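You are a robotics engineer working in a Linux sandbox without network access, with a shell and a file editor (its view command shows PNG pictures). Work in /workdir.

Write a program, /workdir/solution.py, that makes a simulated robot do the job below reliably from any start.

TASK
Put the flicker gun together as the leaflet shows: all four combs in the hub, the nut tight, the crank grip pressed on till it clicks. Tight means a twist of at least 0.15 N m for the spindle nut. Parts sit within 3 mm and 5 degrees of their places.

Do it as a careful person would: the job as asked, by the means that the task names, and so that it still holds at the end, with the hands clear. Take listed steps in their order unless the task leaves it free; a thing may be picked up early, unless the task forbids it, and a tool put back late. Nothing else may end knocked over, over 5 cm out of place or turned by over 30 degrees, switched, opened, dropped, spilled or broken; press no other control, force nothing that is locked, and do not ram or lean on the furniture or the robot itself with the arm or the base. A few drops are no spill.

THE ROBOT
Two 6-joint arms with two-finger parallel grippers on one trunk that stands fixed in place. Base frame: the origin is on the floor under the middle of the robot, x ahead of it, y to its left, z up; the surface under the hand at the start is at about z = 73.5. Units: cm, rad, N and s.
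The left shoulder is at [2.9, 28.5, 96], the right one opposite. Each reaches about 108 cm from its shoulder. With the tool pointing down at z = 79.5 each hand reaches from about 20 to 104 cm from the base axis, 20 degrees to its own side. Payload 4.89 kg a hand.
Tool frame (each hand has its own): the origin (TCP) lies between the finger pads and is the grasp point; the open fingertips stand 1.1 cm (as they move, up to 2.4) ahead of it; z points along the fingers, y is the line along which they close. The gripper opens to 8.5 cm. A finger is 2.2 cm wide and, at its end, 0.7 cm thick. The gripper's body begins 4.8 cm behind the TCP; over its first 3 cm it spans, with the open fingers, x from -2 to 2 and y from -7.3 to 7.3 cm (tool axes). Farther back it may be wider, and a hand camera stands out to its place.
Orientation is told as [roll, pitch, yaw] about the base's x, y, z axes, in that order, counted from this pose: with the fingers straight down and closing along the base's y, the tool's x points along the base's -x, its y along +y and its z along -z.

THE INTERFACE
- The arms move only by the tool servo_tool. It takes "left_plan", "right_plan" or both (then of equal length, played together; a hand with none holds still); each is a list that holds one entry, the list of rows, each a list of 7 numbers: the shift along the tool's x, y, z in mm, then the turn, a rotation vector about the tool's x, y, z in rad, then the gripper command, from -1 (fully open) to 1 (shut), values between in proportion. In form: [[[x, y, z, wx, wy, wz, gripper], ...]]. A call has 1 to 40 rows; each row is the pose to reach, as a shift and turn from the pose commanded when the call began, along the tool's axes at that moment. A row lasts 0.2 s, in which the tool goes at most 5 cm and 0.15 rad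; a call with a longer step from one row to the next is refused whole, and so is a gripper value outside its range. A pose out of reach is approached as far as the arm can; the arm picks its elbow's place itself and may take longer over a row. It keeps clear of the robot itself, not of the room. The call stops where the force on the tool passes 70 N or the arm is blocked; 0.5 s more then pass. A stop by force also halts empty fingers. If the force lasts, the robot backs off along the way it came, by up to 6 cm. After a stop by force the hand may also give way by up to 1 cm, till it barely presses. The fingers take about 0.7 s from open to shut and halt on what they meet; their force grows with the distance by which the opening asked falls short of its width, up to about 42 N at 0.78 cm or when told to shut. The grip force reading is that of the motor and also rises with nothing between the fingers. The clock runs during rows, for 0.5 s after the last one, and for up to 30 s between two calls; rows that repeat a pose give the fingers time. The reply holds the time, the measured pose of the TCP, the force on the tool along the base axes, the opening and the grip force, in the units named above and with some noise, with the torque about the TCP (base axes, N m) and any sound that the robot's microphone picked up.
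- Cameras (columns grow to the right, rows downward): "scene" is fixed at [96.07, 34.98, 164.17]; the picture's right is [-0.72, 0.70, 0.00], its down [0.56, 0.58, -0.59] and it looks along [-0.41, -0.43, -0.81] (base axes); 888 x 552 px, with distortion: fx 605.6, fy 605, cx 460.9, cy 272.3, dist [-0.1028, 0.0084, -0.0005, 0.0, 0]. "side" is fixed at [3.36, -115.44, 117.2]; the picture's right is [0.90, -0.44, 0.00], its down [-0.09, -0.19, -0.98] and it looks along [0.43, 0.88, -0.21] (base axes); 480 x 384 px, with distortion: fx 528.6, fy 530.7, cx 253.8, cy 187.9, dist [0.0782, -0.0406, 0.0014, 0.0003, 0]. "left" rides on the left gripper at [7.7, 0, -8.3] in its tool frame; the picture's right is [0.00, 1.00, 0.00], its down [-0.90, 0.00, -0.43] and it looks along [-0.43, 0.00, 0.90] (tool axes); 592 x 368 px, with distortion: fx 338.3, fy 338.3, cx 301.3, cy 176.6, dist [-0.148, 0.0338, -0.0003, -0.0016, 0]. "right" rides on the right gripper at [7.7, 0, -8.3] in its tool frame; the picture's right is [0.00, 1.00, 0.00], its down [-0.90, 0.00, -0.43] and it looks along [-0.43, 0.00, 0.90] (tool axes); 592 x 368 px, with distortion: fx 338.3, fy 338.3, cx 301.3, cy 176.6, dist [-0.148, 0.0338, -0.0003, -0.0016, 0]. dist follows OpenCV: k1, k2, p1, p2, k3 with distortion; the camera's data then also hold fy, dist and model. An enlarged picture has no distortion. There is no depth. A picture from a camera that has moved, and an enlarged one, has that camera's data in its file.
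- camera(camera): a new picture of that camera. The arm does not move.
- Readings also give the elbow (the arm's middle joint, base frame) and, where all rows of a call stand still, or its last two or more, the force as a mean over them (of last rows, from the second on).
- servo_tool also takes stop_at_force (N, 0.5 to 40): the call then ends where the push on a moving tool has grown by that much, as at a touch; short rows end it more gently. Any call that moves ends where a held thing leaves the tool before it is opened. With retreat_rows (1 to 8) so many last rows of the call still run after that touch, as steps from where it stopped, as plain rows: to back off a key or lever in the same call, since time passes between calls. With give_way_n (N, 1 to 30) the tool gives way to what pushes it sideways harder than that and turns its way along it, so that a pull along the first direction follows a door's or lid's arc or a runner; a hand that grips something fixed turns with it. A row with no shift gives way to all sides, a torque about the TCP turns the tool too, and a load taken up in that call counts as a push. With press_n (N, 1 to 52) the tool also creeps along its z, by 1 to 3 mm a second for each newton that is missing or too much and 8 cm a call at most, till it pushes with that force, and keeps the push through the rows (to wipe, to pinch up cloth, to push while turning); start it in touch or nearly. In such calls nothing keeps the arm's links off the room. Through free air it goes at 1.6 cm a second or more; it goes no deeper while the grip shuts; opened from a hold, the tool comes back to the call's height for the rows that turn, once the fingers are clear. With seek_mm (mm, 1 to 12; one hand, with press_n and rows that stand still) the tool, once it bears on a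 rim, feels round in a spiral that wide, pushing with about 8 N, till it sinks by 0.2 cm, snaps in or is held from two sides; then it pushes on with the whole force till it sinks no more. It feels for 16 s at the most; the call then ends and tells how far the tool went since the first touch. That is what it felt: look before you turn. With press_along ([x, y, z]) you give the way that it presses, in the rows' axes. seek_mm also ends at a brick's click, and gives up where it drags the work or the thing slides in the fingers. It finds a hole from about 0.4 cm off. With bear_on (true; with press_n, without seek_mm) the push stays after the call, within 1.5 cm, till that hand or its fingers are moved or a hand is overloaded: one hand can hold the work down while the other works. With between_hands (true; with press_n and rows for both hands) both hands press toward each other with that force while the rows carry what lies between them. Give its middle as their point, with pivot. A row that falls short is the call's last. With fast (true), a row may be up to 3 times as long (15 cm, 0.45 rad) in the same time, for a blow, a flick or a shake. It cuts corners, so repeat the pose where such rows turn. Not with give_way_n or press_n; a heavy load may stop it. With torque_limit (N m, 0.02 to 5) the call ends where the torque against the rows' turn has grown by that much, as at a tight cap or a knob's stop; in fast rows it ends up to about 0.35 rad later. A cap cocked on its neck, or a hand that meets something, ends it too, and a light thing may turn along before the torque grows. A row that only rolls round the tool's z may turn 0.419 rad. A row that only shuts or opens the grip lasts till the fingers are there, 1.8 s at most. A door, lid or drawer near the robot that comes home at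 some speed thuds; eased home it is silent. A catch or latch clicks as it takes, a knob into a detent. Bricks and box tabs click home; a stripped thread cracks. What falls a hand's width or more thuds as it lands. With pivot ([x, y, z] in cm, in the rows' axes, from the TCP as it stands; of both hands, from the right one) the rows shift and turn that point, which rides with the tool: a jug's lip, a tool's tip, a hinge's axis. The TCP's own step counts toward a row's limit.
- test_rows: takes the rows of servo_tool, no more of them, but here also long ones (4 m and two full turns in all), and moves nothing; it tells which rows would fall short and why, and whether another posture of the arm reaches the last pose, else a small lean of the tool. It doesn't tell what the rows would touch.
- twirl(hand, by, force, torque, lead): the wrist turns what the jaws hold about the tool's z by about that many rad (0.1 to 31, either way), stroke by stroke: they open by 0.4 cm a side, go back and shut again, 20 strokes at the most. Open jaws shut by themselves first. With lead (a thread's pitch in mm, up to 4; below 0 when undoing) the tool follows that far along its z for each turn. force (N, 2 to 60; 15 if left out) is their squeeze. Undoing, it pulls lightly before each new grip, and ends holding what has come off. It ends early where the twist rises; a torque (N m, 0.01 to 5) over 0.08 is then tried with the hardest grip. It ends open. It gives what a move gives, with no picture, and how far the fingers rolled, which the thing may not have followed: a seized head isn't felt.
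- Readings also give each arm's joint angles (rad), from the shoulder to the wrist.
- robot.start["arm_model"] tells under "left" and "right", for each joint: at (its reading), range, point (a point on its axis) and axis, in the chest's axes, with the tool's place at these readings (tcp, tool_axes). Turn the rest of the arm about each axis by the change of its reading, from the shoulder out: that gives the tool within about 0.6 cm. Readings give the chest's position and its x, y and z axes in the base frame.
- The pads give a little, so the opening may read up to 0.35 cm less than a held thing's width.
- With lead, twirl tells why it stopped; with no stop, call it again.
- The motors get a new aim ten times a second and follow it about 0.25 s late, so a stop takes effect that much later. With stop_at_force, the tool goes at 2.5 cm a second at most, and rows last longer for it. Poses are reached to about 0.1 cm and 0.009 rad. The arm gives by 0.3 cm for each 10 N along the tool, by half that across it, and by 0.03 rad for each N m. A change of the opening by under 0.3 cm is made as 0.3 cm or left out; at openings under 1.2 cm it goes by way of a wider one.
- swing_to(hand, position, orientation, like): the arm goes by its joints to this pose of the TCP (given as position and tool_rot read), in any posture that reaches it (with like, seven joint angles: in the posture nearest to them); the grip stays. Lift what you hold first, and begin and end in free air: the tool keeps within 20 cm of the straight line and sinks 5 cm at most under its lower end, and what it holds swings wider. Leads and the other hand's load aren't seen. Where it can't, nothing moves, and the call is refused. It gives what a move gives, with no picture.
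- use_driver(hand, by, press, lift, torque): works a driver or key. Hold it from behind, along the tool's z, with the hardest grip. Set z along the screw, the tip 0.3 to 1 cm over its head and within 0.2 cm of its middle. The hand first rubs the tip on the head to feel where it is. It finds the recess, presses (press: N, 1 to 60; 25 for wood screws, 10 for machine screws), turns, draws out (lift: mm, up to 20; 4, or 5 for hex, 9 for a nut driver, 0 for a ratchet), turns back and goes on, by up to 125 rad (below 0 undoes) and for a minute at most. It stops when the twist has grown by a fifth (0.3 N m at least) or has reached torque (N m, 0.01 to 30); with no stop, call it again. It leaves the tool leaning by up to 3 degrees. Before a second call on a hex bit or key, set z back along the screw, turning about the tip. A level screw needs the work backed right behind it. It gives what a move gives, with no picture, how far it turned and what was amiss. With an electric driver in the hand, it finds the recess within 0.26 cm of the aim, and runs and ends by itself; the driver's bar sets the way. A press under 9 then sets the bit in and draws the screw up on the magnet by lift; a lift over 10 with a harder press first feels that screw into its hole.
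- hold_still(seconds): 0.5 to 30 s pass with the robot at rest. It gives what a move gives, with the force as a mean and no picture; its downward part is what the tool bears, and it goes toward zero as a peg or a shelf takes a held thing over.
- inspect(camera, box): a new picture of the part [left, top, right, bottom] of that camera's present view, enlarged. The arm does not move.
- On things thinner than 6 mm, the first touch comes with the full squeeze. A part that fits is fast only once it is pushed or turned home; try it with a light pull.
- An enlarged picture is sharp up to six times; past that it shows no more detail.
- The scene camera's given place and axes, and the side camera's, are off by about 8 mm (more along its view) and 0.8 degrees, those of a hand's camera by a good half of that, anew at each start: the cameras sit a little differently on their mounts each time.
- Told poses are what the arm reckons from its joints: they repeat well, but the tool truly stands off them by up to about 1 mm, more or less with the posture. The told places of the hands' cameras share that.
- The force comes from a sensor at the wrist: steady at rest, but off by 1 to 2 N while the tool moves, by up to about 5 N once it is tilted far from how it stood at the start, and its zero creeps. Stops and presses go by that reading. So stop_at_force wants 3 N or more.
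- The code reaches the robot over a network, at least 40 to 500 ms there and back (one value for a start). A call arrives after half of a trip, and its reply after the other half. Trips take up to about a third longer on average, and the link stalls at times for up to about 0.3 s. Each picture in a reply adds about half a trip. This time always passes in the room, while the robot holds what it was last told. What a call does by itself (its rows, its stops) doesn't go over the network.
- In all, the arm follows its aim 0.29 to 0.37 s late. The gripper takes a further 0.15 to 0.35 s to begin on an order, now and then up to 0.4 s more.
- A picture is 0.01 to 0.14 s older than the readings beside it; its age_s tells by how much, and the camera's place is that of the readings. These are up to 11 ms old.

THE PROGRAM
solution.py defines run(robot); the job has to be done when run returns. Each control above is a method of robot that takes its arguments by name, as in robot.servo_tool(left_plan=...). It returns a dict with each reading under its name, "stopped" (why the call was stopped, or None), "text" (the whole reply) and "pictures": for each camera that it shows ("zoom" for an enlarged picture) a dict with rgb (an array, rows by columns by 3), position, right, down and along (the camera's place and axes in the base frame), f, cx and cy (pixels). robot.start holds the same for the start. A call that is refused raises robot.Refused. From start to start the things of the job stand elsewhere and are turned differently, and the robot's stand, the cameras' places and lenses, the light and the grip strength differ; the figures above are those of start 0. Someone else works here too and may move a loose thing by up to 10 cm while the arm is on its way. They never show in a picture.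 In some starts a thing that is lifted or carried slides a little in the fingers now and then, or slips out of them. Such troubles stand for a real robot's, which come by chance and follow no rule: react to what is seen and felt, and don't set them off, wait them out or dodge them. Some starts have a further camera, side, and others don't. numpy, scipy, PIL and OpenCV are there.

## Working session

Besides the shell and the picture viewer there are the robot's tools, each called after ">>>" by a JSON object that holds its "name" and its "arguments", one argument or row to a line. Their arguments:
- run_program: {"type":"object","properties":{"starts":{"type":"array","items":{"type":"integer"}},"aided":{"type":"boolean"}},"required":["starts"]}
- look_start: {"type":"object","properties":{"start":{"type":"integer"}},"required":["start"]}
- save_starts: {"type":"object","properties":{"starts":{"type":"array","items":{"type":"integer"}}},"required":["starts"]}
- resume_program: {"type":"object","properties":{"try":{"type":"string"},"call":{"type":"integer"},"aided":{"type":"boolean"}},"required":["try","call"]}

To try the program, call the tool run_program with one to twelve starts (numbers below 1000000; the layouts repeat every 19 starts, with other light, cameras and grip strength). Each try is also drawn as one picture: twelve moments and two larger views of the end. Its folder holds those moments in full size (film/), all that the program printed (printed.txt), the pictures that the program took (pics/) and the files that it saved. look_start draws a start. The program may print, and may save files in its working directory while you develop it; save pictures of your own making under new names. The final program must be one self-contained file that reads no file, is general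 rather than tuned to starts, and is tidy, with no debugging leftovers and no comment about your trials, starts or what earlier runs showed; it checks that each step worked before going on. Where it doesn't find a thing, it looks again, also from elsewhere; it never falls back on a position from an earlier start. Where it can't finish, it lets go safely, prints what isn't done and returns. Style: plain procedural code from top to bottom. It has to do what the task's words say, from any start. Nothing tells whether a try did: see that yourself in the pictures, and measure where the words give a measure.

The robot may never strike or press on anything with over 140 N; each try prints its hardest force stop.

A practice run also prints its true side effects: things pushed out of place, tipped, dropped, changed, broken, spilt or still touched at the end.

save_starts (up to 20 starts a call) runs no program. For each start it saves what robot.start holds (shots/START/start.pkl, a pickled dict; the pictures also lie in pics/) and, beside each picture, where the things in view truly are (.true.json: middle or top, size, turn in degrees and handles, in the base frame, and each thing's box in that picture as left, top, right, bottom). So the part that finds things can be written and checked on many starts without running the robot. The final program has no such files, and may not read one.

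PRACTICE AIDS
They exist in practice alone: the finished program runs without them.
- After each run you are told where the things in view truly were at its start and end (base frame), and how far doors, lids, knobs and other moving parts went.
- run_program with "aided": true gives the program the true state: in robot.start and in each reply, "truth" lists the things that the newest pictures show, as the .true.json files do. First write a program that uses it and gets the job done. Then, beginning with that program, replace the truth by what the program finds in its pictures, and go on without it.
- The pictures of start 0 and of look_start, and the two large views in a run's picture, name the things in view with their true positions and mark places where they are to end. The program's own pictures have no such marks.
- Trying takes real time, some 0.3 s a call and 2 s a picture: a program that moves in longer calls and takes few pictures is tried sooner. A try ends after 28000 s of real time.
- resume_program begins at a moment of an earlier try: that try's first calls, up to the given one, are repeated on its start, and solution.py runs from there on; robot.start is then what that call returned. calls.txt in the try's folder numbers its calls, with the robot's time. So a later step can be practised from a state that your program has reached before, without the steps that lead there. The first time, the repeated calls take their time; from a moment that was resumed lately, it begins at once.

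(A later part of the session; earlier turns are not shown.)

```bash
cd /workdir && sed -n 1,520p solution.py
```

```text
"""Put the flicker gun together: hub, four combs, roller, cover, crank, nut, grip.

Parts are found by fitting wire models to the hand cameras' pictures. Lengths are in cm,
angles in rad, and a pose is a 4 x 4 matrix in the base frame.
"""
from functools import lru_cache

import cv2
import numpy as np
from numpy.linalg import inv, norm
from scipy.spatial import ConvexHull, cKDTree
from scipy.spatial.transform import Rotation

PI = np.pi
UP = np.array([0.0, 0.0, 1.0])


# ---------------------------------------------------------------- poses

def unit(v):
    return v / (norm(v, axis=-1, keepdims=True) + 1e-12)


def wrap(angle, period=2 * PI):
    return (angle + period / 2) % period - period / 2


def frame(point, axes):
    pose = np.eye(4)
    pose[:3, :3], pose[:3, 3] = axes, point
    return pose


def shift(x, y, z):
    return frame([x, y, z], np.eye(3))


def turn(x, y, z):
    return frame([0, 0, 0], Rotation.from_rotvec([x, y, z]).as_matrix())


def turned_about(point, x, y, z):
    return shift(*point) @ turn(x, y, z) @ shift(*-np.asarray(point))


def rotvec(pose):
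    return Rotation.from_matrix(pose[:3, :3]).as_rotvec()


def apply(pose, points):
    return np.asarray(points, float) @ pose[:3, :3].T + pose[:3, 3]


def nudged(pose, twist, about):
    """The pose turned by twist[:3] about a point and shifted by twist[3:]."""
    return shift(*twist[3:]) @ turned_about(about, *twist[:3]) @ pose


def lean_of(axis):
    """The shortest turn that takes the vertical to this axis."""
    return unit(np.cross(UP, axis)) * np.arccos(np.clip(axis[2], -1, 1))


def tilt_of(pose):
    return np.arccos(np.clip(pose[2, 2], -1, 1))


def heading(pose):
    upright = turn(*-lean_of(pose[:3, 2])) @ pose
    return np.arctan2(upright[1, 0], upright[0, 0])


DOWN = turn(0, PI, 0)


def pointing(point, yaw, pitch=0.0):
    """A tool pose with the fingers down."""
    return shift(*point) @ turn(0, 0, yaw) @ turn(0, pitch, 0) @ DOWN


# ---------------------------------------------------------------- wire models
# A model holds edge samples (point, direction, the normals of the two faces that meet there,
# length) and convex hulls that hide what lies behind them.

def circle(radius, x=0.0, y=0.0, sides=40):
    a = np.arange(sides) * 2 * PI / sides
    return np.c_[x + radius * np.cos(a), y + radius * np.sin(a)]


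def rectangle(x0, x1, y0, y1):
    return np.array([[x0, y0], [x1, y0], [x1, y1], [x0, y1]], float)


def square(side):
    return rectangle(-side / 2, side / 2, -side / 2, side / 2)


def rounded(side, radius):
    """The outline at this distance round a square."""
    return np.vstack([np.roll(circle(radius, *corner, 8), 4 - 2 * k, 0)[:3] for k, corner in enumerate(square(side))])


def at_height(outline, z):
    return np.c_[outline, np.full(len(outline), z)]


def sample_edges(a, b, n1, n2, step):
    length = norm(b - a, axis=1)
    count = np.ceil(length / step).astype(int)
    i = np.repeat(np.arange(len(a)), count)
    part = np.concatenate([(np.arange(c) + 0.5) / c for c in count])[:, None]
    n1, n2 = np.broadcast_to(n1, a.shape), np.broadcast_to(n2, a.shape)
    return np.hstack([a[i] + part * (b - a)[i], unit(b - a)[i], n1[i], n2[i], (length / count)[i, None]])


def hull(points):
    return np.unique(np.round(ConvexHull(points).equations, 4), axis=0)


def solid(rings, step=0.25, foot=True, top=True):
    """A convex body through closed outlines, listed from its foot up."""
    ahead = [np.roll(ring, -1, 0) for ring in rings]
    sides = [unit(np.cross(b - a, above - a)) for a, b, above in zip(rings, ahead, rings[1:])]
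    faces = [-UP if foot else sides[0]] + sides + [UP if top else sides[-1]]
    edges = [sample_edges(ring, ahead[k], faces[k], faces[k + 1], step) for k, ring in enumerate(rings)]
    edges += [sample_edges(rings[k], rings[k + 1], np.roll(n, 1, 0), n, step) for k, n in enumerate(sides)]
    return {"edges": np.vstack(edges), "hulls": [hull(np.vstack(rings))]}


def prism(outline, z0, z1, step=0.25):
    return solid([at_height(outline, z0), at_height(outline, z1)], step)


def lathe(profile, x=0.0, y=0.0, sides=40, **options):
    return solid([at_height(circle(r, x, y, sides), z) for r, z in profile], **options)


def line(points, normal, step=0.25):
    """An edge drawn on a face, seen whenever that face is."""
    points, normal = np.asarray(points, float), np.asarray(normal, float)
    return {"edges": sample_edges(points[:-1], points[1:], normal, normal / 2, step), "hulls": []}


def hole(outline, z, side=1):
    return line(at_height(np.vstack([outline, outline[:1]]), z), side * UP)


def moved_hulls(hulls, pose):
    return [planes @ inv(pose) for planes in hulls]


def moved(model, pose):
    e = model["edges"]
    vectors = [e[:, k:k + 3] @ pose[:3, :3].T for k in (3, 6, 9)]
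    return {"edges": np.hstack([apply(pose, e[:, :3]), *vectors, e[:, 12:]]),
            "hulls": moved_hulls(model["hulls"], pose)}


def joined(*models):
    return {"edges": np.vstack([m["edges"] for m in models]), "hulls": sum((m["hulls"] for m in models), [])}


def turned_part(*models):
    """A model that looks the same however it is spun about its z."""
    return {**joined(*models), "round": True}


def some_edges(model, wanted):
    return {**model, "edges": model["edges"][wanted(model["edges"][:, 0], model["edges"][:, 2])]}


def drum_outline(radius, half_mouth, depth=11.0):
    reach = np.arctan2(half_mouth, -depth) - np.arccos(radius / np.hypot(depth, half_mouth))
    a = np.linspace(-reach, reach, 40)
    return np.vstack([[-depth, -half_mouth], radius * np.c_[np.cos(a), np.sin(a)], [-depth, half_mouth]])


# Every part has its origin at its foot, on the axis that it is put on by.
ROLLER_PIN, OTHER_PIN, CRANK_PIN = (-6.09, 3.4), (-9.19, -3.8), (6.2, 0.0)
SLOT_RADIUS = 1.52
BOARD_OUTLINE, BOARD_THICKNESS = rectangle(-18, 18, -45, 45), 0.9
HOLDERS = [(x, y) for x in (2.0, 9.5) for y in (-20.5, -32.5)]
# The battens and the cheeks of the comb holders on the board: their bounds in x and y, and their height.
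FITTINGS = ([(x0, x1, y - 0.5, y + 0.5, 0.8)
             for x0, x1, y in ((-15, -11, 26), (-15, -11, 31.6), (-3, 9, 22), (-3, 9, 33.2))]
            + [(x + dx - 0.4, x + dx + 0.4, y - 4.2, y - 1.2, 2.0) for x, y in HOLDERS for dx in (-0.55, 0.55)])


def drum_model():
    pins = [lathe([(0.3, 0.3), (0.3, 9.7), (0.15, 10.0)], x, y, 16, step=0.4) for x, y in (ROLLER_PIN, OTHER_PIN)]
    wall = drum_outline(7.9, 5.6)[[0, 1, 7, 14, 20, 27, 34, 40, 41]]
    panels = [hull(np.vstack([at_height(np.array([a, b]) * k, z) for k in (0.96, 1) for z in (0, 8.8)]))
              for a, b in zip(wall, wall[1:])]
    return joined(line(at_height(drum_outline(7.9, 5.6), 8.9), UP, 0.5),
                  line(at_height(drum_outline(7.59, 5.27), 8.9), UP, 0.5),
                  line([[-11, -5.27, 0.29], [-11, 5.27, 0.29]], UP, 0.4),
                  line([[0.91, -8.1, 7.92], [0.91, -12.52, 7.92], [-0.91, -12.52, 7.92], [-0.91, -8.1, 7.92]], UP),
                  prism(square(0.97), 0.3, 12.3, 0.3), lathe([(0.3, 12.3), (0.3, 13.4), (0.2, 13.51)], sides=16),
                  *pins, {"edges": np.zeros((0, 13)), "hulls": panels})


def hub_model():
    slot = np.array([[2.49, 0.186], [1.983, 0.186], [1.983, 0.463], [1.058, 0.463]])
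    slot = np.vstack([slot, slot[::-1] * [1, -1]])
    quarter = joined(line(at_height(slot, 8.4), UP), line(at_height(slot, 0), -UP),
                     *[line([[2.5, y, 0], [2.5, y, 8.4]], [1, 0, 0], 0.4) for y in (-0.186, 0.186)])
    return joined(lathe([(2.5, 0), (2.5, 8.4)]), hole(square(1.105), 8.4), hole(square(1.105), 0, -1),
                  *[moved(quarter, turn(0, 0, k * PI / 2)) for k in range(4)])


def comb_model():
    tines = [prism(rectangle(1.8, 4.89, -0.06, 0.06), z, z + 0.8, 0.4) for z in 0.2 + 1.2 * np.arange(7)]
    spine = [at_height(rounded(0.64, radius), z) for radius, z in
             ((0.002, 0), (0.057, 0.023), (0.08, 0.08), (0.08, 8.32), (0.057, 8.377), (0.002, 8.4))]
    comb = joined(solid(spine, 0.15), prism(rectangle(0.39, 1.8, -0.08, 0.08), 0.2, 8.2, 0.4), *tines)
    return some_edges(comb, lambda x, z: np.abs(x - 1.8) > 0.01)


def roller_model():
    return turned_part(lathe([(0.9, 0), (0.9, 8.4)]), hole(circle(0.36), 8.4), hole(circle(0.36), 0, -1))


def cover_model():
    return joined(prism(drum_outline(7.91, 5.6), 0, 0.3, 0.5), lathe([(1.69, 0.3), (1.69, 1.7)]),
                  hole(circle(0.767), 1.7),
                  *[hole(circle(0.383, x, y, 16), 0.3) for x, y in (ROLLER_PIN, OTHER_PIN)])


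def crank_model():
    a, b = np.linspace(-1.522, 1.522, 14), np.linspace(1.522, 2 * PI - 1.522, 18)
    arm = np.vstack([CRANK_PIN + 1.09 * np.c_[np.cos(a), np.sin(a)], 1.39 * np.c_[np.cos(b), np.sin(b)]])
    return joined(prism(arm, 0, 1.0), lathe([(1.34, 1.0), (1.34, 1.8)]), hole(square(1.095), 1.8),
                  hole(square(1.095), 0, -1), lathe([(0.4, 1.0), (0.4, 2.0), (0.255, 2.2)], *CRANK_PIN, 20))


def nut_model():
    return turned_part(lathe([(0.8, 0), (0.8, 0.6)], top=False), lathe([(1.343, 0.6), (1.343, 1.38), (1.25, 1.6)]),
                       hole(circle(0.33), 1.6), hole(circle(0.33), 0, -1))


def grip_model():
    return turned_part(lathe([(1.1, 0), (1.1, 1.4)], top=False), hole(circle(0.43), 0, -1),
                       lathe([(1.1, 1.4), (1.55, 3.0), (1.55, 4.3), (1.1, 4.9)], foot=False))


def board_model():
    """The work board with its battens and comb holders; the origin is the middle of its top."""
    return joined(line(at_height(np.vstack([BOARD_OUTLINE, BOARD_OUTLINE[0]]), 0), UP, 1.0),
                  *[prism(rectangle(*bounds), 0, height, 0.4) for *bounds, height in FITTINGS])


MODELS = {"drum": drum_model(), "hub": hub_model(), "comb": comb_model(), "roller": roller_model(),
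          "cover": cover_model(), "crank": crank_model(), "nut": nut_model(), "grip": grip_model(),
          "board": board_model()}
# A comb's tines look alike at many heights; these edges don't.
COMB_RIM = some_edges(MODELS["comb"], lambda x, z: (z < 0.25) | (z > 8.15) | (x > 4.85))
SPINE_FOOT = some_edges(MODELS["comb"], lambda x, z: (x < 0.45) & (z < 1.5))
SPINE_ENDS = some_edges(MODELS["comb"], lambda x, z: (x < 0.45) & ((z < 1.5) | (z > 8.2)))


def fingertip(opening):
    """How far the fingertips stand ahead of the TCP."""
    return np.sqrt(5.715 ** 2 - (opening / 2 - 0.5) ** 2) - 3.24


def box(x0, x1, y0, y1, z0, z1):
    return np.array([[x, y, z] for x in (x0, x1) for y in (y0, y1) for z in (z0, z1)], float)


def gripper_corners(opening):
    """Convex pieces of the hand in the tool frame: six of the fingers, then the body and what it carries."""
    y, tip = opening / 2, fingertip(opening)
    finger = [box(-1.12, 1.12, y, y + 0.8, tip - 3.8, tip),
              np.vstack([box(-0.8, 0.8, y + 0.5, y + 1.3, tip - 1.0, tip - 0.9),
                         box(-1.4, 1.4, y + 0.2, y + 1.8, tip - 4.5, tip - 3.4)]),
              np.vstack([box(-2, 2, y + 0.1, y + 3.1, tip - 5.5, tip - 3.7), box(-2, 2, 0.6, 6.4, -8.5, -7.5)])]
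    return finger + [piece * [1, -1, 1] for piece in finger] + [
        box(-2, 2, -2.6, 2.6, -7.8, -4.8), box(-3.9, 3.9, -4.5, 4.5, -19, -7.0), box(3.9, 10.0, -3.2, 3.2, -13, -7.4),
        box(-6, -3.9, -3, 3, -13.5, -8.5)]


@lru_cache(None)
def gripper_hulls(opening):
    return [hull(piece) for piece in gripper_corners(opening)]


def points_of(name, pose):
    return apply(pose, MODELS[name]["edges"][::5, :3])


def hulls_of(things):
    return [planes for thing in things for planes in moved_hulls(MODELS[thing["name"]]["hulls"], thing["pose"])]


# ---------------------------------------------------------------- fitting models to pictures
# A view is an undistorted picture with its camera's pose, its gradients, and the hulls that block it.
# A leeway is how freely a pose may turn about, and shift along, x, y and z.

CELL = 6
FREE = np.array([0.3, 0.3, 0.3, 1.0, 1.0, 1.0])
LEVEL = np.array([1e-5, 1e-5, 0.3, 1.0, 1.0, 1.0])
TIGHT = np.array([0.01, 0.01, 0.01, 0.05, 0.05, 0.05])


def project(view, points):
    local = apply(inv(view["camera"]), points)
    return local[..., :2] / np.maximum(local[..., 2:], 0.1) * view["f"] + view["centre"]


def shows(view, point, share):
    """Whether the point lies within this share of the picture's size from its middle."""
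    return (np.abs(project(view, point) / view["size"] - 0.5) < share).all()


def point_at(view, pixel, z):
    """Where the ray through a pixel meets the height z."""
    eye = view["camera"][:3, 3]
    ray = view["camera"][:3, :3] @ np.append((np.asarray(pixel) - view["centre"]) / view["f"], 1)
    return eye + ray * (z - eye[2]) / ray[2]


def hidden(points, eye, hulls):
    covered = np.zeros(len(points), bool)
    for planes in hulls:
        here = points @ planes[:, :3].T + planes[:, 3] + 0.03
        there = planes[:, :3] @ eye + planes[:, 3] + 0.03
        crossing = here / (here - there + 1e-12)
        enters = np.where(here > there, crossing, 0).max(1)
        leaves = np.where(here > there, 1, crossing).min(1)
        covered |= np.maximum(enters, 0) < np.minimum(leaves, 1)
    return covered


def visible_edges(model, pose, view):
    """The model's edge samples that show in the view: points, pixels, normals and lengths in pixels."""
    edges, eye = model["edges"], view["camera"][:3, 3]
    own_eye = apply(inv(pose), eye)
    sight = own_eye - edges[:, :3]
    first, second = (sight * edges[:, 6:9]).sum(1) > 0, (sight * edges[:, 9:12]).sum(1) > 0
    sharp = (edges[:, 6:9] * edges[:, 9:12]).sum(1) < 0.75
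    edges = edges[(first ^ second) | (first & second & sharp)]
    pixels = project(view, apply(pose, edges[:, :3]))
    edges = edges[((pixels > 4) & (pixels < view["size"] - 5)).all(1)]
    edges = edges[~hidden(edges[:, :3], own_eye, model["hulls"])]
    edges = edges[~hidden(apply(pose, edges[:, :3]), eye, view["blockers"])]
    points = apply(pose, edges[:, :3])
    pixels = project(view, points)
    course = project(view, apply(pose, edges[:, :3] + 0.01 * edges[:, 3:6])) - pixels
    return points, pixels, unit(course)[:, ::-1] * [1, -1], norm(course, axis=1) * 100 * edges[:, 12]


def shares(normals, lengths):
    """How much each edge sample counts in a match; edges that run in a rare direction count more."""
    spread = normals.T @ (normals * lengths[:, None]) / lengths.sum() + 0.1 * np.eye(2)
    weights = lengths * (normals @ inv(spread) * normals).sum(1)
    return weights / weights.sum()


def edge_maps(gx, gy, noise):
    """Edge strength in twelve directions, pooled over cells."""
    xx, xy, yy = ((a * b).sum(2) for a, b in ((gx, gx), (gx, gy), (gy, gy)))
    maps = []
    for a in np.arange(12) * PI / 12:
        across = xx * np.cos(a) ** 2 + xy * np.sin(2 * a) + yy * np.sin(a) ** 2
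        aligned = np.maximum(across - 7 * (xx + yy - across), 0) / (xx + yy + (4 * noise) ** 2)
        pooled = cv2.dilate(cv2.blur(aligned.astype(np.float32), (3, 3)), np.ones((CELL + 1, CELL + 1)))
        maps.append(cv2.GaussianBlur(pooled[CELL // 2::CELL, CELL // 2::CELL], (0, 0), 0.6))
    return np.array(maps) - 0.6 * np.mean(maps, 0)


def gradients(rgb):
    smooth = cv2.GaussianBlur(np.sqrt(rgb.astype(np.float32) + 8), (0, 0), 1.0)
    gx, gy = cv2.Sobel(smooth, cv2.CV_32F, 1, 0, scale=1 / 8), cv2.Sobel(smooth, cv2.CV_32F, 0, 1, scale=1 / 8)
    noise = max(float(np.percentile(norm(gx, axis=2), 40)), 0.01)
    return {"gx": gx, "gy": gy, "noise": noise, "maps": edge_maps(gx, gy, noise)}


def nearest_edges(view, pixels, normals, reach):
    """For each pixel the offset along its normal to a picture edge that runs its way, and how clear that is."""
    steps = np.arange(-reach - 1, reach + 2.0)
    probes = (pixels[:, None] + steps[:, None] * normals[:, None]).astype(np.float32)
    gx, gy = (cv2.remap(view[g], probes[..., 0], probes[..., 1], cv2.INTER_LINEAR) for g in ("gx", "gy"))
    nx, ny = normals[:, None, :1], normals[:, None, 1:]
    across, along = norm(gx * nx + gy * ny, axis=2), norm(gx * ny - gy * nx, axis=2)
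    before, peak, after = across[:, :-2], across[:, 1:-1], across[:, 2:]
    is_edge = (peak >= before) & (peak > after) & (along[:, 1:-1] < 0.45 * peak)
    clear = is_edge * peak ** 2 / (peak ** 2 + (3 * view["noise"]) ** 2)
    best = np.arange(len(pixels)), (clear * peak ** 0.25 * np.exp(-(steps[1:-1] / reach) ** 2)).argmax(1)
    fine = 0.5 * (before - after)[best] / np.minimum((before - 2 * peak + after)[best], -1e-9)
    return steps[1:-1][best[1]] + fine * is_edge[best], clear[best]


def edge_equations(model, pose, view, reach):
    """Edge points, how their pixels move along the normals per cm, the offsets found, and weights."""
    points, pixels, normals, lengths = visible_edges(model, pose, view)
    if not len(points):
        return points, points, lengths, lengths
    offsets, clear = nearest_edges(view, pixels, normals, reach)
    local = apply(inv(view["camera"]), points)
    slope = np.c_[normals, -(normals * local[:, :2]).sum(1) / local[:, 2]] * view["f"] / local[:, 2:]
    return points, slope @ view["camera"][:3, :3].T, offsets, clear * np.minimum(lengths / 5, 1)


def robust_solution(rows, offsets, weights, reach, stiffness, pull):
    step = np.zeros(rows.shape[1])
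    for scale in np.geomspace(reach, max(0.7, reach / 5), 6):
        w = weights / (1 + ((rows @ step - offsets) / scale) ** 2) ** 2
        step = np.linalg.solve(rows.T @ (rows * w[:, None]) + np.diag(stiffness),
                               rows.T @ (w * offsets) + stiffness * pull)
    return step


def middle(model):
    return (model["edges"][:, :3].min(0) + model["edges"][:, :3].max(0)) / 2


def refine(model, pose, views, leeway=FREE, reaches=(10, 6, 4, 3), pivot=None):
    """Move the model onto the edges in the views, looking for them so many pixels away in turn."""
    gone = np.zeros(6)
    for reach in reaches:
        centre = apply(pose, middle(model)) if pivot is None else pivot
        found = [edge_equations(model, pose, view, reach) for view in views]
        points, slopes, offsets, weights = (np.concatenate(column) for column in zip(*found))
        rows = np.c_[np.cross(points - centre, slopes), slopes]
        if "round" in model:
            rows[:, :3] -= np.outer(rows[:, :3] @ pose[:3, 2], pose[:3, 2])
        step = robust_solution(rows, offsets, weights, reach, 4 / leeway ** 2, -gone)
        gone += step
        pose = nudged(pose, step, centre)
    return pose


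def support(model, pose, view):
    """The share of the model's visible edges that the picture bears out."""
    _, pixels, normals, lengths = visible_edges(model, pose, view)
    if lengths.sum() < 60:
        return 0.0
    offsets, clear = nearest_edges(view, pixels, normals, 3)
    return float((shares(normals, lengths) * clear * np.exp(-(offsets / 2) ** 2)).sum())


def slide_scores(model, pose, view, cells):
    """How well the model's edges match for each shift in the picture of up to so many cells."""
    _, pixels, normals, lengths = visible_edges(model, pose, view)
    if lengths.sum() < 40:
        return np.zeros((2 * cells + 1,) * 2)
    chosen = np.searchsorted(np.cumsum(shares(normals, lengths)), (np.arange(120) + 0.5) / 120)
    direction = np.round(np.arctan2(normals[chosen, 1], normals[chosen, 0]) * 12 / PI).astype(int) % 12
    column, row = (pixels[chosen] // CELL).astype(int).T
    padded = np.pad(view["maps"], [(0, 0), (cells, cells + 1), (cells, cells + 1)])
    windows = np.lib.stride_tricks.sliding_window_view(padded, (2 * cells + 1,) * 2, (1, 2))
    return windows[direction, row, column].mean(0)


def mean_support(model, pose, views):
    return np.mean([support(model, pose, view) for view in views])


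def best_support(model, poses, views):
    supports = [mean_support(model, pose, views) for pose in poses]
    return poses[int(np.argmax(supports))], max(supports)


def match(model, guesses, views, span, leeway=FREE, keep=6):
    """The best pose near any of the guesses, and its support; span is how far to search in x, y and z."""
    if not views:
        return guesses[0], 0.0
    centre, ranked = np.mean([apply(guess, middle(model)) for guess in guesses], 0), []
    step = max(min(CELL * norm(centre - view["camera"][:3, 3]) / view["f"] for view in views), max(span) / 25)
    grid = np.stack(np.meshgrid(*[np.arange(-(s // step), s // step + 1) * step for s in span]), -1).reshape(-1, 3)
    slides = [np.clip(np.round((project(view, centre + grid) - project(view, centre)) / CELL), -50, 50).astype(int)
              for view in views]
    for guess in guesses:
        scores = -0.02 * (grid ** 2).sum(1) / (max(span) + step) ** 2
        for view, slide in zip(views, slides):
            cells = np.abs(slide).max()
            scores += slide_scores(model, guess, view, cells)[slide[:, 1] + cells, slide[:, 0] + cells]
        ranked.append((scores.max(), shift(*grid[scores.argmax()]) @ guess))
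    ranked.sort(key=lambda entry: -entry[0])
    poses = [refine(model, pose, views, leeway, (16, 10, 6, 4, 3)) for _, pose in ranked[:keep]]
    return best_support(model, poses, views)


# ---------------------------------------------------------------- the arms and their cameras

SIDE = {"left": 1, "right": -1}
FULL_OPENING = 8.52
MAX_STRETCH, MAX_ROLL, MAX_TILT = 81.0, 3.0, 1.1
CAMERA_PITCH = 0.445
CAMERA = frame([7.7, 0, -8.3], np.array([[0, -np.cos(CAMERA_PITCH), -np.sin(CAMERA_PITCH)], [1, 0, 0],
                                         [0, -np.sin(CAMERA_PITCH), np.cos(CAMERA_PITCH)]]))
TABLE = 73.5
state = {}


class Trouble(Exception):
    """A step didn't work; the text says what was seen or felt."""


def call(control, **arguments):
    robot = state["robot"]
    try:
        reply = getattr(robot, control)(**arguments)
    except robot.Refused as refusal:
        raise Trouble(f"{control} was refused: {refusal}") from None
    if "left_position" in reply:
        state["reply"] = reply
    if any(text.startswith("heard") and ("snap" in text or "click" in text) for text in reply["text"].splitlines()):
        state["clicked"] = True
    if "left the tool" in str(reply.get("stopped")):
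        raise Trouble("the held part slipped from the fingers")
    return reply


def reading(hand, name):
    return np.array(state["reply"][f"{hand}_{name}"], float)


def tool_pose(hand):
    axes = Rotation.from_euler("xyz", reading(hand, "tool_rot")).as_matrix()
```

>>> {"name": "run_program", "arguments": {
  "starts": [132,133,134,135,136,137,138,139,140,141,142,143]
}}

```text
start 132: the program ran to its end; ended at 1189 s after 442 calls; force stops 0; side effects: none; picture: runs/028_start132/film.png
truly, at the start (base frame, cm): slotted hub middle [50.8, 6.5, 77.7], turned 89.0 degrees; spring comb middle [77.0, -11.8, 78.5], turned -90.0 degrees; spring comb middle [77.0, -23.8, 78.5], turned -90.0 degrees; spring comb middle [84.5, -11.9, 78.5], turned -90.0 degrees; spring comb middle [84.5, -23.9, 78.5], turned -90.0 degrees; flick roller middle [66.0, -21.0, 78.6], turned -90.0 degrees; side cover middle [83.6, 43.0, 76.0], turned -2.0 degrees; crank middle [59.5, 31.0, 75.5], turned -81.0 degrees; spindle nut middle [61.7, 1.8, 75.2], turned 1.0 degrees; crank grip middle [63.2, -7.9, 75.8], turned -42.0 degrees; gun drum middle [73.9, 8.4, 81.1], turned -90.0 degrees; flicker gun work board middle [75.0, 11.0, 74.9], turned -90.0 degrees
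truly, at the end (base frame, cm): slotted hub middle [75.5, 11.1, 78.9], turned 91.0 degrees; spring comb middle [79.2, 11.2, 78.9], turned 1.0 degrees; spring comb middle [75.4, 14.8, 78.9], turned 91.0 degrees; spring comb middle [75.5, 7.3, 78.9], turned -89.0 degrees; spring comb middle [71.7, 11.1, 78.9], turned -179.0 degrees; flick roller middle [69.3, 14.5, 78.9], turned -1.0 degrees; side cover middle [73.8, 11.0, 84.1], turned -90.0 degrees; crank middle [78.4, 11.0, 86.1], turned -1.0 degrees; spindle nut middle [75.4, 11.0, 87.6], turned 159.0 degrees; crank grip middle [81.6, 11.0, 88.5], turned 179.0 degrees
The flicker gun is put together.

start 133: the program ran to its end; ended at 1860 s after 729 calls; force stops 0; side effects: none; picture: runs/028_start133/film.png
truly, at the start (base frame, cm): slotted hub middle [44.0, -16.5, 77.7], turned 80.0 degrees; spring comb middle [67.0, -26.8, 78.5], turned -90.0 degrees; spring comb middle [67.0, -38.8, 78.5], turned -90.0 degrees; spring comb middle [74.5, -26.8, 78.5], turned -90.0 degrees; spring comb middle [74.5, -38.8, 78.5], turned -90.0 degrees; flick roller middle [56.0, -36.0, 78.6], turned -90.0 degrees; side cover middle [65.5, 26.2, 76.0], turned -113.0 degrees; crank middle [45.8, 12.3, 75.2], turned -78.0 degrees; spindle nut middle [48.6, 22.2, 75.2], turned 175.0 degrees; crank grip middle [56.8, -22.2, 75.8], turned -120.0 degrees; gun drum middle [63.9, -6.6, 81.1], turned -90.0 degrees; flicker gun work board middle [65.0, -4.0, 74.9], turned -90.0 degrees
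truly, at the end (base frame, cm): slotted hub middle [65.5, -4.0, 78.9], turned 90.0 degrees; spring comb middle [65.6, -7.8, 78.9], turned -90.0 degrees; spring comb middle [61.8, -4.1, 78.9], turned -180.0 degrees; spring comb middle [69.3, -4.0, 78.9], turned 0.0 degrees; spring comb middle [65.6, -0.3, 78.9], turned 90.0 degrees; flick roller middle [59.3, -0.6, 78.9], turned 16.0 degrees; side cover middle [63.9, -3.9, 84.1], turned -90.0 degrees; crank middle [68.4, -4.0, 86.1], turned 0.0 degrees; spindle nut middle [65.5, -4.0, 87.6], turned 24.0 degrees; crank grip middle [71.7, -4.0, 88.5], turned 172.0 degrees
While fitting the comb: the held part slipped from the fingers.
While fitting the cover: the held part slipped from the fingers.
While fitting the cover: the held part slipped from the fingers.
While fitting the grip: the held part slipped from the fingers.
The flicker gun is put together.

start 134: the program ran to its end; ended at 1182 s after 442 calls; force stops 0; side effects: none; picture: runs/028_start134/film.png
truly, at the start (base frame, cm): slotted hub middle [48.6, -16.6, 78.6], turned 53.0 degrees; spring comb middle [67.0, -26.8, 78.5], turned -90.0 degrees; spring comb middle [67.0, -38.8, 78.5], turned -90.0 degrees; spring comb middle [74.5, -26.8, 78.5], turned -90.0 degrees; spring comb middle [74.5, -38.8, 78.5], turned -90.0 degrees; flick roller middle [56.0, -36.0, 78.6], turned -90.0 degrees; side cover middle [70.4, 22.1, 76.0], turned -78.0 degrees; crank middle [50.0, 22.1, 76.3], turned 111.0 degrees; spindle nut middle [48.4, 33.0, 75.2], turned 57.0 degrees; crank grip middle [51.5, -42.3, 75.8], turned 45.0 degrees; gun drum middle [63.9, -6.6, 81.1], turned -90.0 degrees; flicker gun work board middle [65.0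, -4.0, 74.9], turned -90.0 degrees
truly, at the end (base frame, cm): slotted hub middle [65.5, -3.9, 78.9], turned 91.0 degrees; spring comb middle [61.7, -4.0, 78.9], turned -179.0 degrees; spring comb middle [65.6, -7.7, 78.9], turned -89.0 degrees; spring comb middle [65.4, -0.2, 78.9], turned 91.0 degrees; spring comb middle [69.3, -3.9, 78.9], turned 1.0 degrees; flick roller middle [59.4, -0.6, 78.9], turned 16.0 degrees; side cover middle [63.9, -4.0, 84.1], turned -90.0 degrees; crank middle [68.4, -4.0, 86.1], turned -1.0 degrees; spindle nut middle [65.5, -4.0, 87.6], turned -103.0 degrees; crank grip middle [71.7, -4.0, 88.5], turned 127.0 degrees
The flicker gun is put together.

start 135: the program ran to its end; ended at 1581 s after 563 calls; force stops 0; side effects: none; picture: runs/028_start135/film.png
truly, at the start (base frame, cm): slotted hub middle [58.7, -11.5, 78.6], turned -48.0 degrees; spring comb middle [67.0, -11.8, 78.5], turned -90.0 degrees; spring comb middle [67.0, -23.8, 78.5], turned -90.0 degrees; spring comb middle [74.5, -11.8, 78.5], turned -90.0 degrees; spring comb middle [74.5, -23.8, 78.5], turned -90.0 degrees; flick roller middle [56.0, -21.0, 78.6], turned -90.0 degrees; side cover middle [70.8, 45.0, 76.0], turned 15.0 degrees; crank middle [49.3, 49.1, 75.5], turned -139.0 degrees; spindle nut middle [54.5, 24.7, 75.2], turned -144.0 degrees; crank grip middle [45.4, -27.9, 75.2], turned -124.0 degrees; gun drum middle [63.9, 8.4, 81.1], turned -90.0 degrees; flicker gun work board middle [65.0, 11.0, 74.9], turned -90.0 degrees
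truly, at the end (base frame, cm): slotted hub middle [65.6, 11.1, 78.9], turned -3.0 degrees; spring comb middle [61.8, 11.2, 78.9], turned 177.0 degrees; spring comb middle [65.3, 7.3, 78.9], turned -93.0 degrees; spring comb middle [69.3, 10.9, 78.9], turned -3.0 degrees; spring comb middle [65.7, 14.8, 78.9], turned 87.0 degrees; flick roller middle [59.5, 14.7, 78.9], turned -17.0 degrees; side cover middle [63.9, 11.1, 84.1], turned -91.0 degrees; crank middle [68.5, 11.0, 86.1], turned -2.0 degrees; spindle nut middle [65.6, 11.1, 87.6], turned 52.0 degrees; crank grip middle [71.7, 10.9, 88.5], turned 156.0 degrees
While fitting the comb: the held part slipped from the fingers.
The flicker gun is put together.

start 136: the program ran to its end; ended at 1185 s after 455 calls; force stops 0; side effects: none; picture: runs/028_start136/film.png
truly, at the start (base frame, cm): slotted hub middle [40.7, -9.2, 77.7], turned -50.0 degrees; spring comb middle [67.0, -21.8, 78.5], turned -90.0 degrees; spring comb middle [67.0, -33.8, 78.5], turned -90.0 degrees; spring comb middle [74.5, -21.8, 78.5], turned -90.0 degrees; spring comb middle [74.5, -33.8, 78.5], turned -90.0 degrees; flick roller middle [56.0, -31.0, 78.6], turned -90.0 degrees; side cover middle [68.4, 28.4, 76.0], turned -87.0 degrees; crank middle [55.2, 38.2, 75.5], turned -85.0 degrees; spindle nut middle [33.2, 14.9, 74.3], turned -22.0 degrees; crank grip middle [55.0, -45.8, 75.4], turned -169.0 degrees; gun drum middle [63.9, -1.6, 81.1], turned -90.0 degrees; flicker gun work board middle [65.0, 1.0, 74.9], turned -90.0 degrees
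truly, at the end (base frame, cm): slotted hub middle [65.5, 1.1, 78.9], turned -90.0 degrees; spring comb middle [65.6, -2.7, 78.9], turned -90.0 degrees; spring comb middle [61.8, 1.1, 78.9], turned -180.0 degrees; spring comb middle [69.3, 1.1, 78.9], turned 0.0 degrees; spring comb middle [65.5, 4.9, 78.9], turned 90.0 degrees; flick roller middle [59.5, 4.5, 78.9], turned 0.0 degrees; side cover middle [64.0, 1.0, 84.1], turned -90.0 degrees; crank middle [68.5, 1.0, 86.1], turned -1.0 degrees; spindle nut middle [65.6, 1.1, 87.6], turned -165.0 degrees; crank grip middle [71.7, 1.0, 88.5], turned -141.0 degrees
The flicker gun is put together.

start 137: the program ran to its end; ended at 1415 s after 509 calls; force stops 0; side effects: none; picture: runs/028_start137/film.png
truly, at the start (base frame, cm): slotted hub middle [70.4, -7.6, 78.6], turned 173.0 degrees; spring comb middle [82.0, -11.9, 78.5], turned -90.0 degrees; spring comb middle [82.0, -23.9, 78.5], turned -90.0 degrees; spring comb middle [89.5, -11.9, 78.5], turned -90.0 degrees; spring comb middle [89.5, -23.9, 78.5], turned -90.0 degrees; flick roller middle [71.0, -21.0, 78.6], turned -90.0 degrees; side cover middle [85.6, 36.2, 76.0], turned -76.0 degrees; crank middle [66.5, 35.5, 76.2], turned 31.0 degrees; spindle nut middle [72.2, 23.8, 75.2], turned -91.0 degrees; crank grip middle [67.6, -26.6, 75.8], turned -43.0 degrees; gun drum middle [78.9, 8.4, 81.1], turned -90.0 degrees; flicker gun work board middle [80.0, 11.0, 74.9], turned -90.0 degrees
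truly, at the end (base frame, cm): slotted hub middle [80.5, 11.1, 78.9], turned -180.0 degrees; spring comb middle [84.2, 11.2, 78.9], turned 0.0 degrees; spring comb middle [80.5, 14.9, 78.9], turned 90.0 degrees; spring comb middle [76.7, 11.2, 78.9], turned -180.0 degrees; spring comb middle [80.4, 7.4, 78.9], turned -90.0 degrees; flick roller middle [74.3, 14.4, 78.9], turned -20.0 degrees; side cover middle [78.9, 11.2, 84.1], turned -90.0 degrees; crank middle [83.4, 11.1, 86.1], turned 0.0 degrees; spindle nut middle [80.5, 11.1, 87.6], turned -171.0 degrees; crank grip middle [86.6, 11.1, 88.5], turned -180.0 degrees
While fitting the comb: the held part slipped from the fingers.
The flicker gun is put together.

start 138: the program ran to its end; ended at 3282 s after 1208 calls; force stops 0; side effects: none; picture: runs/028_start138/film.png
truly, at the start (base frame, cm): slotted hub middle [63.5, -25.7, 78.6], turned 149.0 degrees; spring comb middle [77.0, -26.8, 78.5], turned -90.0 degrees; spring comb middle [77.0, -38.8, 78.5], turned -90.0 degrees; spring comb middle [84.5, -26.8, 78.5], turned -90.0 degrees; spring comb middle [84.5, -38.8, 78.5], turned -90.0 degrees; flick roller middle [66.0, -36.0, 78.6], turned -90.0 degrees; side cover middle [82.2, 32.3, 75.9], turned 151.0 degrees; crank middle [65.7, 16.6, 75.5], turned 72.0 degrees; spindle nut middle [41.8, 5.9, 74.3], turned -129.0 degrees; crank grip middle [57.2, -42.6, 75.7], turned 124.0 degrees; gun drum middle [73.9, -6.6, 81.1], turned -90.0 degrees; flicker gun work board middle [75.0, -4.0, 74.9], turned -90.0 degrees
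truly, at the end (base frame, cm): slotted hub middle [69.4, -5.4, 77.2], turned 140.0 degrees; spring comb middle [77.0, -26.8, 78.5], turned -90.0 degrees; spring comb middle [77.0, -38.8, 78.5], turned -90.0 degrees; spring comb middle [84.5, -26.8, 78.5], turned -90.0 degrees; spring comb middle [84.5, -38.8, 78.5], turned -90.0 degrees; flick roller middle [66.0, -36.0, 78.6], turned -90.0 degrees; side cover middle [82.2, 32.4, 75.9], turned 151.0 degrees; crank middle [65.7, 16.6, 75.5], turned 72.0 degrees; spindle nut middle [41.8, 5.9, 74.3], turned -129.0 degrees; crank grip middle [57.2, -42.6, 75.7], turned 124.0 degrees
While fitting the hub: the held part slipped from the fingers.
While fitting the hub: no grasp on the hub is within reach.
While fitting the hub: no grasp on the hub is within reach.
While fitting the hub: no grasp on the hub is within reach.
While fitting the hub: no grasp on the hub is within reach.
While fitting the hub: no grasp on the hub is within reach.
While fitting the hub: no grasp on the hub is within reach.
While fitting the hub: the hub isn't seen.
While fitting the hub: no grasp on the hub is within reach.
While fitting the hub: no grasp on the hub is within reach.
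While fitting the hub: no grasp on the hub is within reach.
While fitting the hub: no grasp on the hub is within reach.
Not fitted: hub, comb, comb, comb, comb, roller, cover, crank, nut, grip.

start 139: the program ran to its end; ended at 1303 s after 441 calls; force stops 0; side effects: none; picture: runs/028_start139/film.png
truly, at the start (base frame, cm): slotted hub middle [68.1, -23.6, 78.6], turned 150.0 degrees; spring comb middle [77.0, -21.8, 78.5], turned -90.0 degrees; spring comb middle [77.0, -33.8, 78.5], turned -90.0 degrees; spring comb middle [84.5, -21.9, 78.5], turned -90.0 degrees; spring comb middle [84.5, -33.9, 78.5], turned -90.0 degrees; flick roller middle [66.0, -31.0, 78.6], turned -90.0 degrees; side cover middle [82.0, 33.1, 76.0], turned -118.0 degrees; crank middle [56.9, 35.7, 75.5], turned -168.0 degrees; spindle nut middle [66.9, 28.6, 75.2], turned -59.0 degrees; crank grip middle [65.4, -42.1, 75.8], turned 66.0 degrees; gun drum middle [73.9, -1.6, 81.1], turned -90.0 degrees; flicker gun work board middle [75.0, 1.0, 74.9], turned -90.0 degrees
truly, at the end (base frame, cm): slotted hub middle [75.6, 1.2, 78.9], turned 179.0 degrees; spring comb middle [71.8, 1.2, 78.9], turned 179.0 degrees; spring comb middle [75.5, -2.6, 78.9], turned -91.0 degrees; spring comb middle [75.7, 4.9, 78.9], turned 89.0 degrees; spring comb middle [79.3, 1.1, 78.9], turned -1.0 degrees; flick roller middle [69.3, 4.5, 78.9], turned -1.0 degrees; side cover middle [74.0, 1.1, 84.1], turned -90.0 degrees; crank middle [78.4, 1.0, 86.1], turned -1.0 degrees; spindle nut middle [75.5, 1.1, 87.6], turned 137.0 degrees; crank grip middle [81.7, 1.0, 88.5], turned 118.0 degrees
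The flicker gun is put together.

start 140: the program ran to its end; ended at 1258 s after 415 calls; force stops 0; side effects: none; picture: runs/028_start140/film.png
truly, at the start (base frame, cm): slotted hub middle [54.0, -33.3, 78.6], turned -62.0 degrees; spring comb middle [72.0, -16.8, 78.5], turned -90.0 degrees; spring comb middle [72.0, -28.8, 78.5], turned -90.0 degrees; spring comb middle [79.5, -16.8, 78.5], turned -90.0 degrees; spring comb middle [79.5, -28.8, 78.5], turned -90.0 degrees; flick roller middle [61.0, -26.0, 78.6], turned -90.0 degrees; side cover middle [75.9, 37.9, 76.0], turned 63.0 degrees; crank middle [56.4, 32.3, 76.3], turned -105.0 degrees; spindle nut middle [38.9, 26.3, 74.3], turned 16.0 degrees; crank grip middle [54.7, -5.7, 75.8], turned -7.0 degrees; gun drum middle [68.9, 3.4, 81.1], turned -90.0 degrees; flicker gun work board middle [70.0, 6.0, 74.9], turned -90.0 degrees
truly, at the end (base frame, cm): slotted hub middle [70.5, 5.9, 78.9], turned 0.0 degrees; spring comb middle [66.7, 5.9, 78.9], turned -180.0 degrees; spring comb middle [70.6, 2.2, 78.9], turned -90.0 degrees; spring comb middle [70.4, 9.7, 78.9], turned 90.0 degrees; spring comb middle [74.3, 6.0, 78.9], turned 0.0 degrees; flick roller middle [64.4, 9.4, 78.9], turned 0.0 degrees; side cover middle [69.0, 5.9, 84.1], turned -90.0 degrees; crank middle [73.5, 6.0, 86.1], turned -1.0 degrees; spindle nut middle [70.5, 6.0, 87.6], turned -146.0 degrees; crank grip middle [76.7, 5.9, 88.5], turned -150.0 degrees
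The flicker gun is put together.

start 141: the program ran to its end; ended at 1173 s after 443 calls; force stops 0; side effects: none; picture: runs/028_start141/film.png
truly, at the start (base frame, cm): slotted hub middle [60.3, -47.9, 78.6], turned -85.0 degrees; spring comb middle [77.0, -26.8, 78.5], turned -90.0 degrees; spring comb middle [77.0, -38.8, 78.5], turned -90.0 degrees; spring comb middle [84.5, -26.9, 78.5], turned -90.0 degrees; spring comb middle [84.5, -38.9, 78.5], turned -90.0 degrees; flick roller middle [66.0, -36.0, 78.6], turned -90.0 degrees; side cover middle [84.5, 26.3, 76.0], turned -171.0 degrees; crank middle [54.6, 22.8, 74.6], turned 85.0 degrees; spindle nut middle [65.7, 11.1, 75.2], turned 71.0 degrees; crank grip middle [59.7, -14.8, 75.8], turned -95.0 degrees; gun drum middle [73.9, -6.6, 81.1], turned -90.0 degrees; flicker gun work board middle [75.0, -4.0, 74.9], turned -90.0 degrees
truly, at the end (base frame, cm): slotted hub middle [75.5, -3.9, 78.9], turned -1.0 degrees; spring comb middle [75.5, -7.7, 78.9], turned -91.0 degrees; spring comb middle [71.7, -3.9, 78.9], turned 179.0 degrees; spring comb middle [75.6, -0.2, 78.9], turned 89.0 degrees; spring comb middle [79.3, -3.9, 78.9], turned -1.0 degrees; flick roller middle [69.5, -0.4, 78.9], turned -2.0 degrees; side cover middle [73.9, -3.9, 84.1], turned -92.0 degrees; crank middle [78.4, -4.0, 86.1], turned -2.0 degrees; spindle nut middle [75.5, -3.9, 87.6], turned -89.0 degrees; crank grip middle [81.7, -4.1, 88.5], turned -166.0 degrees
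The flicker gun is put together.

start 142: the program ran to its end; ended at 1519 s after 537 calls; force stops 0; side effects: none; picture: runs/028_start142/film.png
truly, at the start (base frame, cm): slotted hub middle [45.6, -30.7, 76.0], turned 92.0 degrees; spring comb middle [72.0, -11.8, 78.5], turned -90.0 degrees; spring comb middle [72.0, -23.8, 78.5], turned -90.0 degrees; spring comb middle [79.5, -11.8, 78.5], turned -90.0 degrees; spring comb middle [79.5, -23.8, 78.5], turned -90.0 degrees; flick roller middle [61.0, -21.0, 78.6], turned -90.0 degrees; side cover middle [78.9, 46.8, 75.9], turned -55.0 degrees; crank middle [51.9, 39.3, 75.5], turned -11.0 degrees; spindle nut middle [61.2, 27.0, 75.2], turned 103.0 degrees; crank grip middle [59.1, -6.9, 75.8], turned 34.0 degrees; gun drum middle [68.9, 8.4, 81.1], turned -90.0 degrees; flicker gun work board middle [70.0, 11.0, 74.9], turned -90.0 degrees
truly, at the end (base frame, cm): slotted hub middle [70.6, 11.1, 78.9], turned -180.0 degrees; spring comb middle [66.8, 11.0, 78.9], turned -180.0 degrees; spring comb middle [70.6, 7.3, 78.9], turned -90.0 degrees; spring comb middle [74.3, 11.1, 78.9], turned 0.0 degrees; spring comb middle [70.5, 14.8, 78.9], turned 90.0 degrees; flick roller middle [64.4, 14.5, 78.9], turned -22.0 degrees; side cover middle [68.9, 11.1, 84.1], turned -90.0 degrees; crank middle [73.5, 11.1, 86.1], turned 0.0 degrees; spindle nut middle [70.5, 11.1, 87.6], turned -47.0 degrees; crank grip middle [76.7, 11.1, 88.5], turned 120.0 degrees
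While fitting the comb: the held part slipped from the fingers.
The flicker gun is put together.

start 143: the program ran to its end; ended at 1451 s after 541 calls; force stops 0; side effects: none; picture: runs/028_start143/film.png
truly, at the start (base frame, cm): slotted hub middle [46.6, -6.8, 77.7], turned -68.0 degrees; spring comb middle [72.0, -21.8, 78.5], turned -90.0 degrees; spring comb middle [72.0, -33.8, 78.5], turned -90.0 degrees; spring comb middle [79.5, -21.8, 78.5], turned -90.0 degrees; spring comb middle [79.5, -33.8, 78.5], turned -90.0 degrees; flick roller middle [61.0, -31.0, 78.6], turned -90.0 degrees; side cover middle [76.5, 29.2, 76.0], turned -1.0 degrees; crank middle [57.6, 24.7, 75.9], turned -3.0 degrees; spindle nut middle [47.6, 19.2, 74.3], turned 32.0 degrees; crank grip middle [59.1, -24.7, 75.8], turned 18.0 degrees; gun drum middle [68.9, -1.6, 81.1], turned -90.0 degrees; flicker gun work board middle [70.0, 1.0, 74.9], turned -90.0 degrees
truly, at the end (base frame, cm): slotted hub middle [70.5, 1.0, 78.9], turned -91.0 degrees; spring comb middle [66.8, 1.1, 78.9], turned 179.0 degrees; spring comb middle [70.5, -2.8, 78.9], turned -91.0 degrees; spring comb middle [70.6, 4.8, 78.9], turned 89.0 degrees; spring comb middle [74.3, 0.9, 78.9], turned -1.0 degrees; flick roller middle [64.6, 4.4, 78.9], turned 20.0 degrees; side cover middle [68.9, 0.9, 84.1], turned -91.0 degrees; crank middle [73.5, 0.9, 86.1], turned -1.0 degrees; spindle nut middle [70.6, 0.9, 87.6], turned -105.0 degrees; crank grip middle [76.7, 0.9, 88.5], turned 105.0 degrees
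While fitting the crank: the held part slipped from the fingers.
The flicker gun is put together.
```

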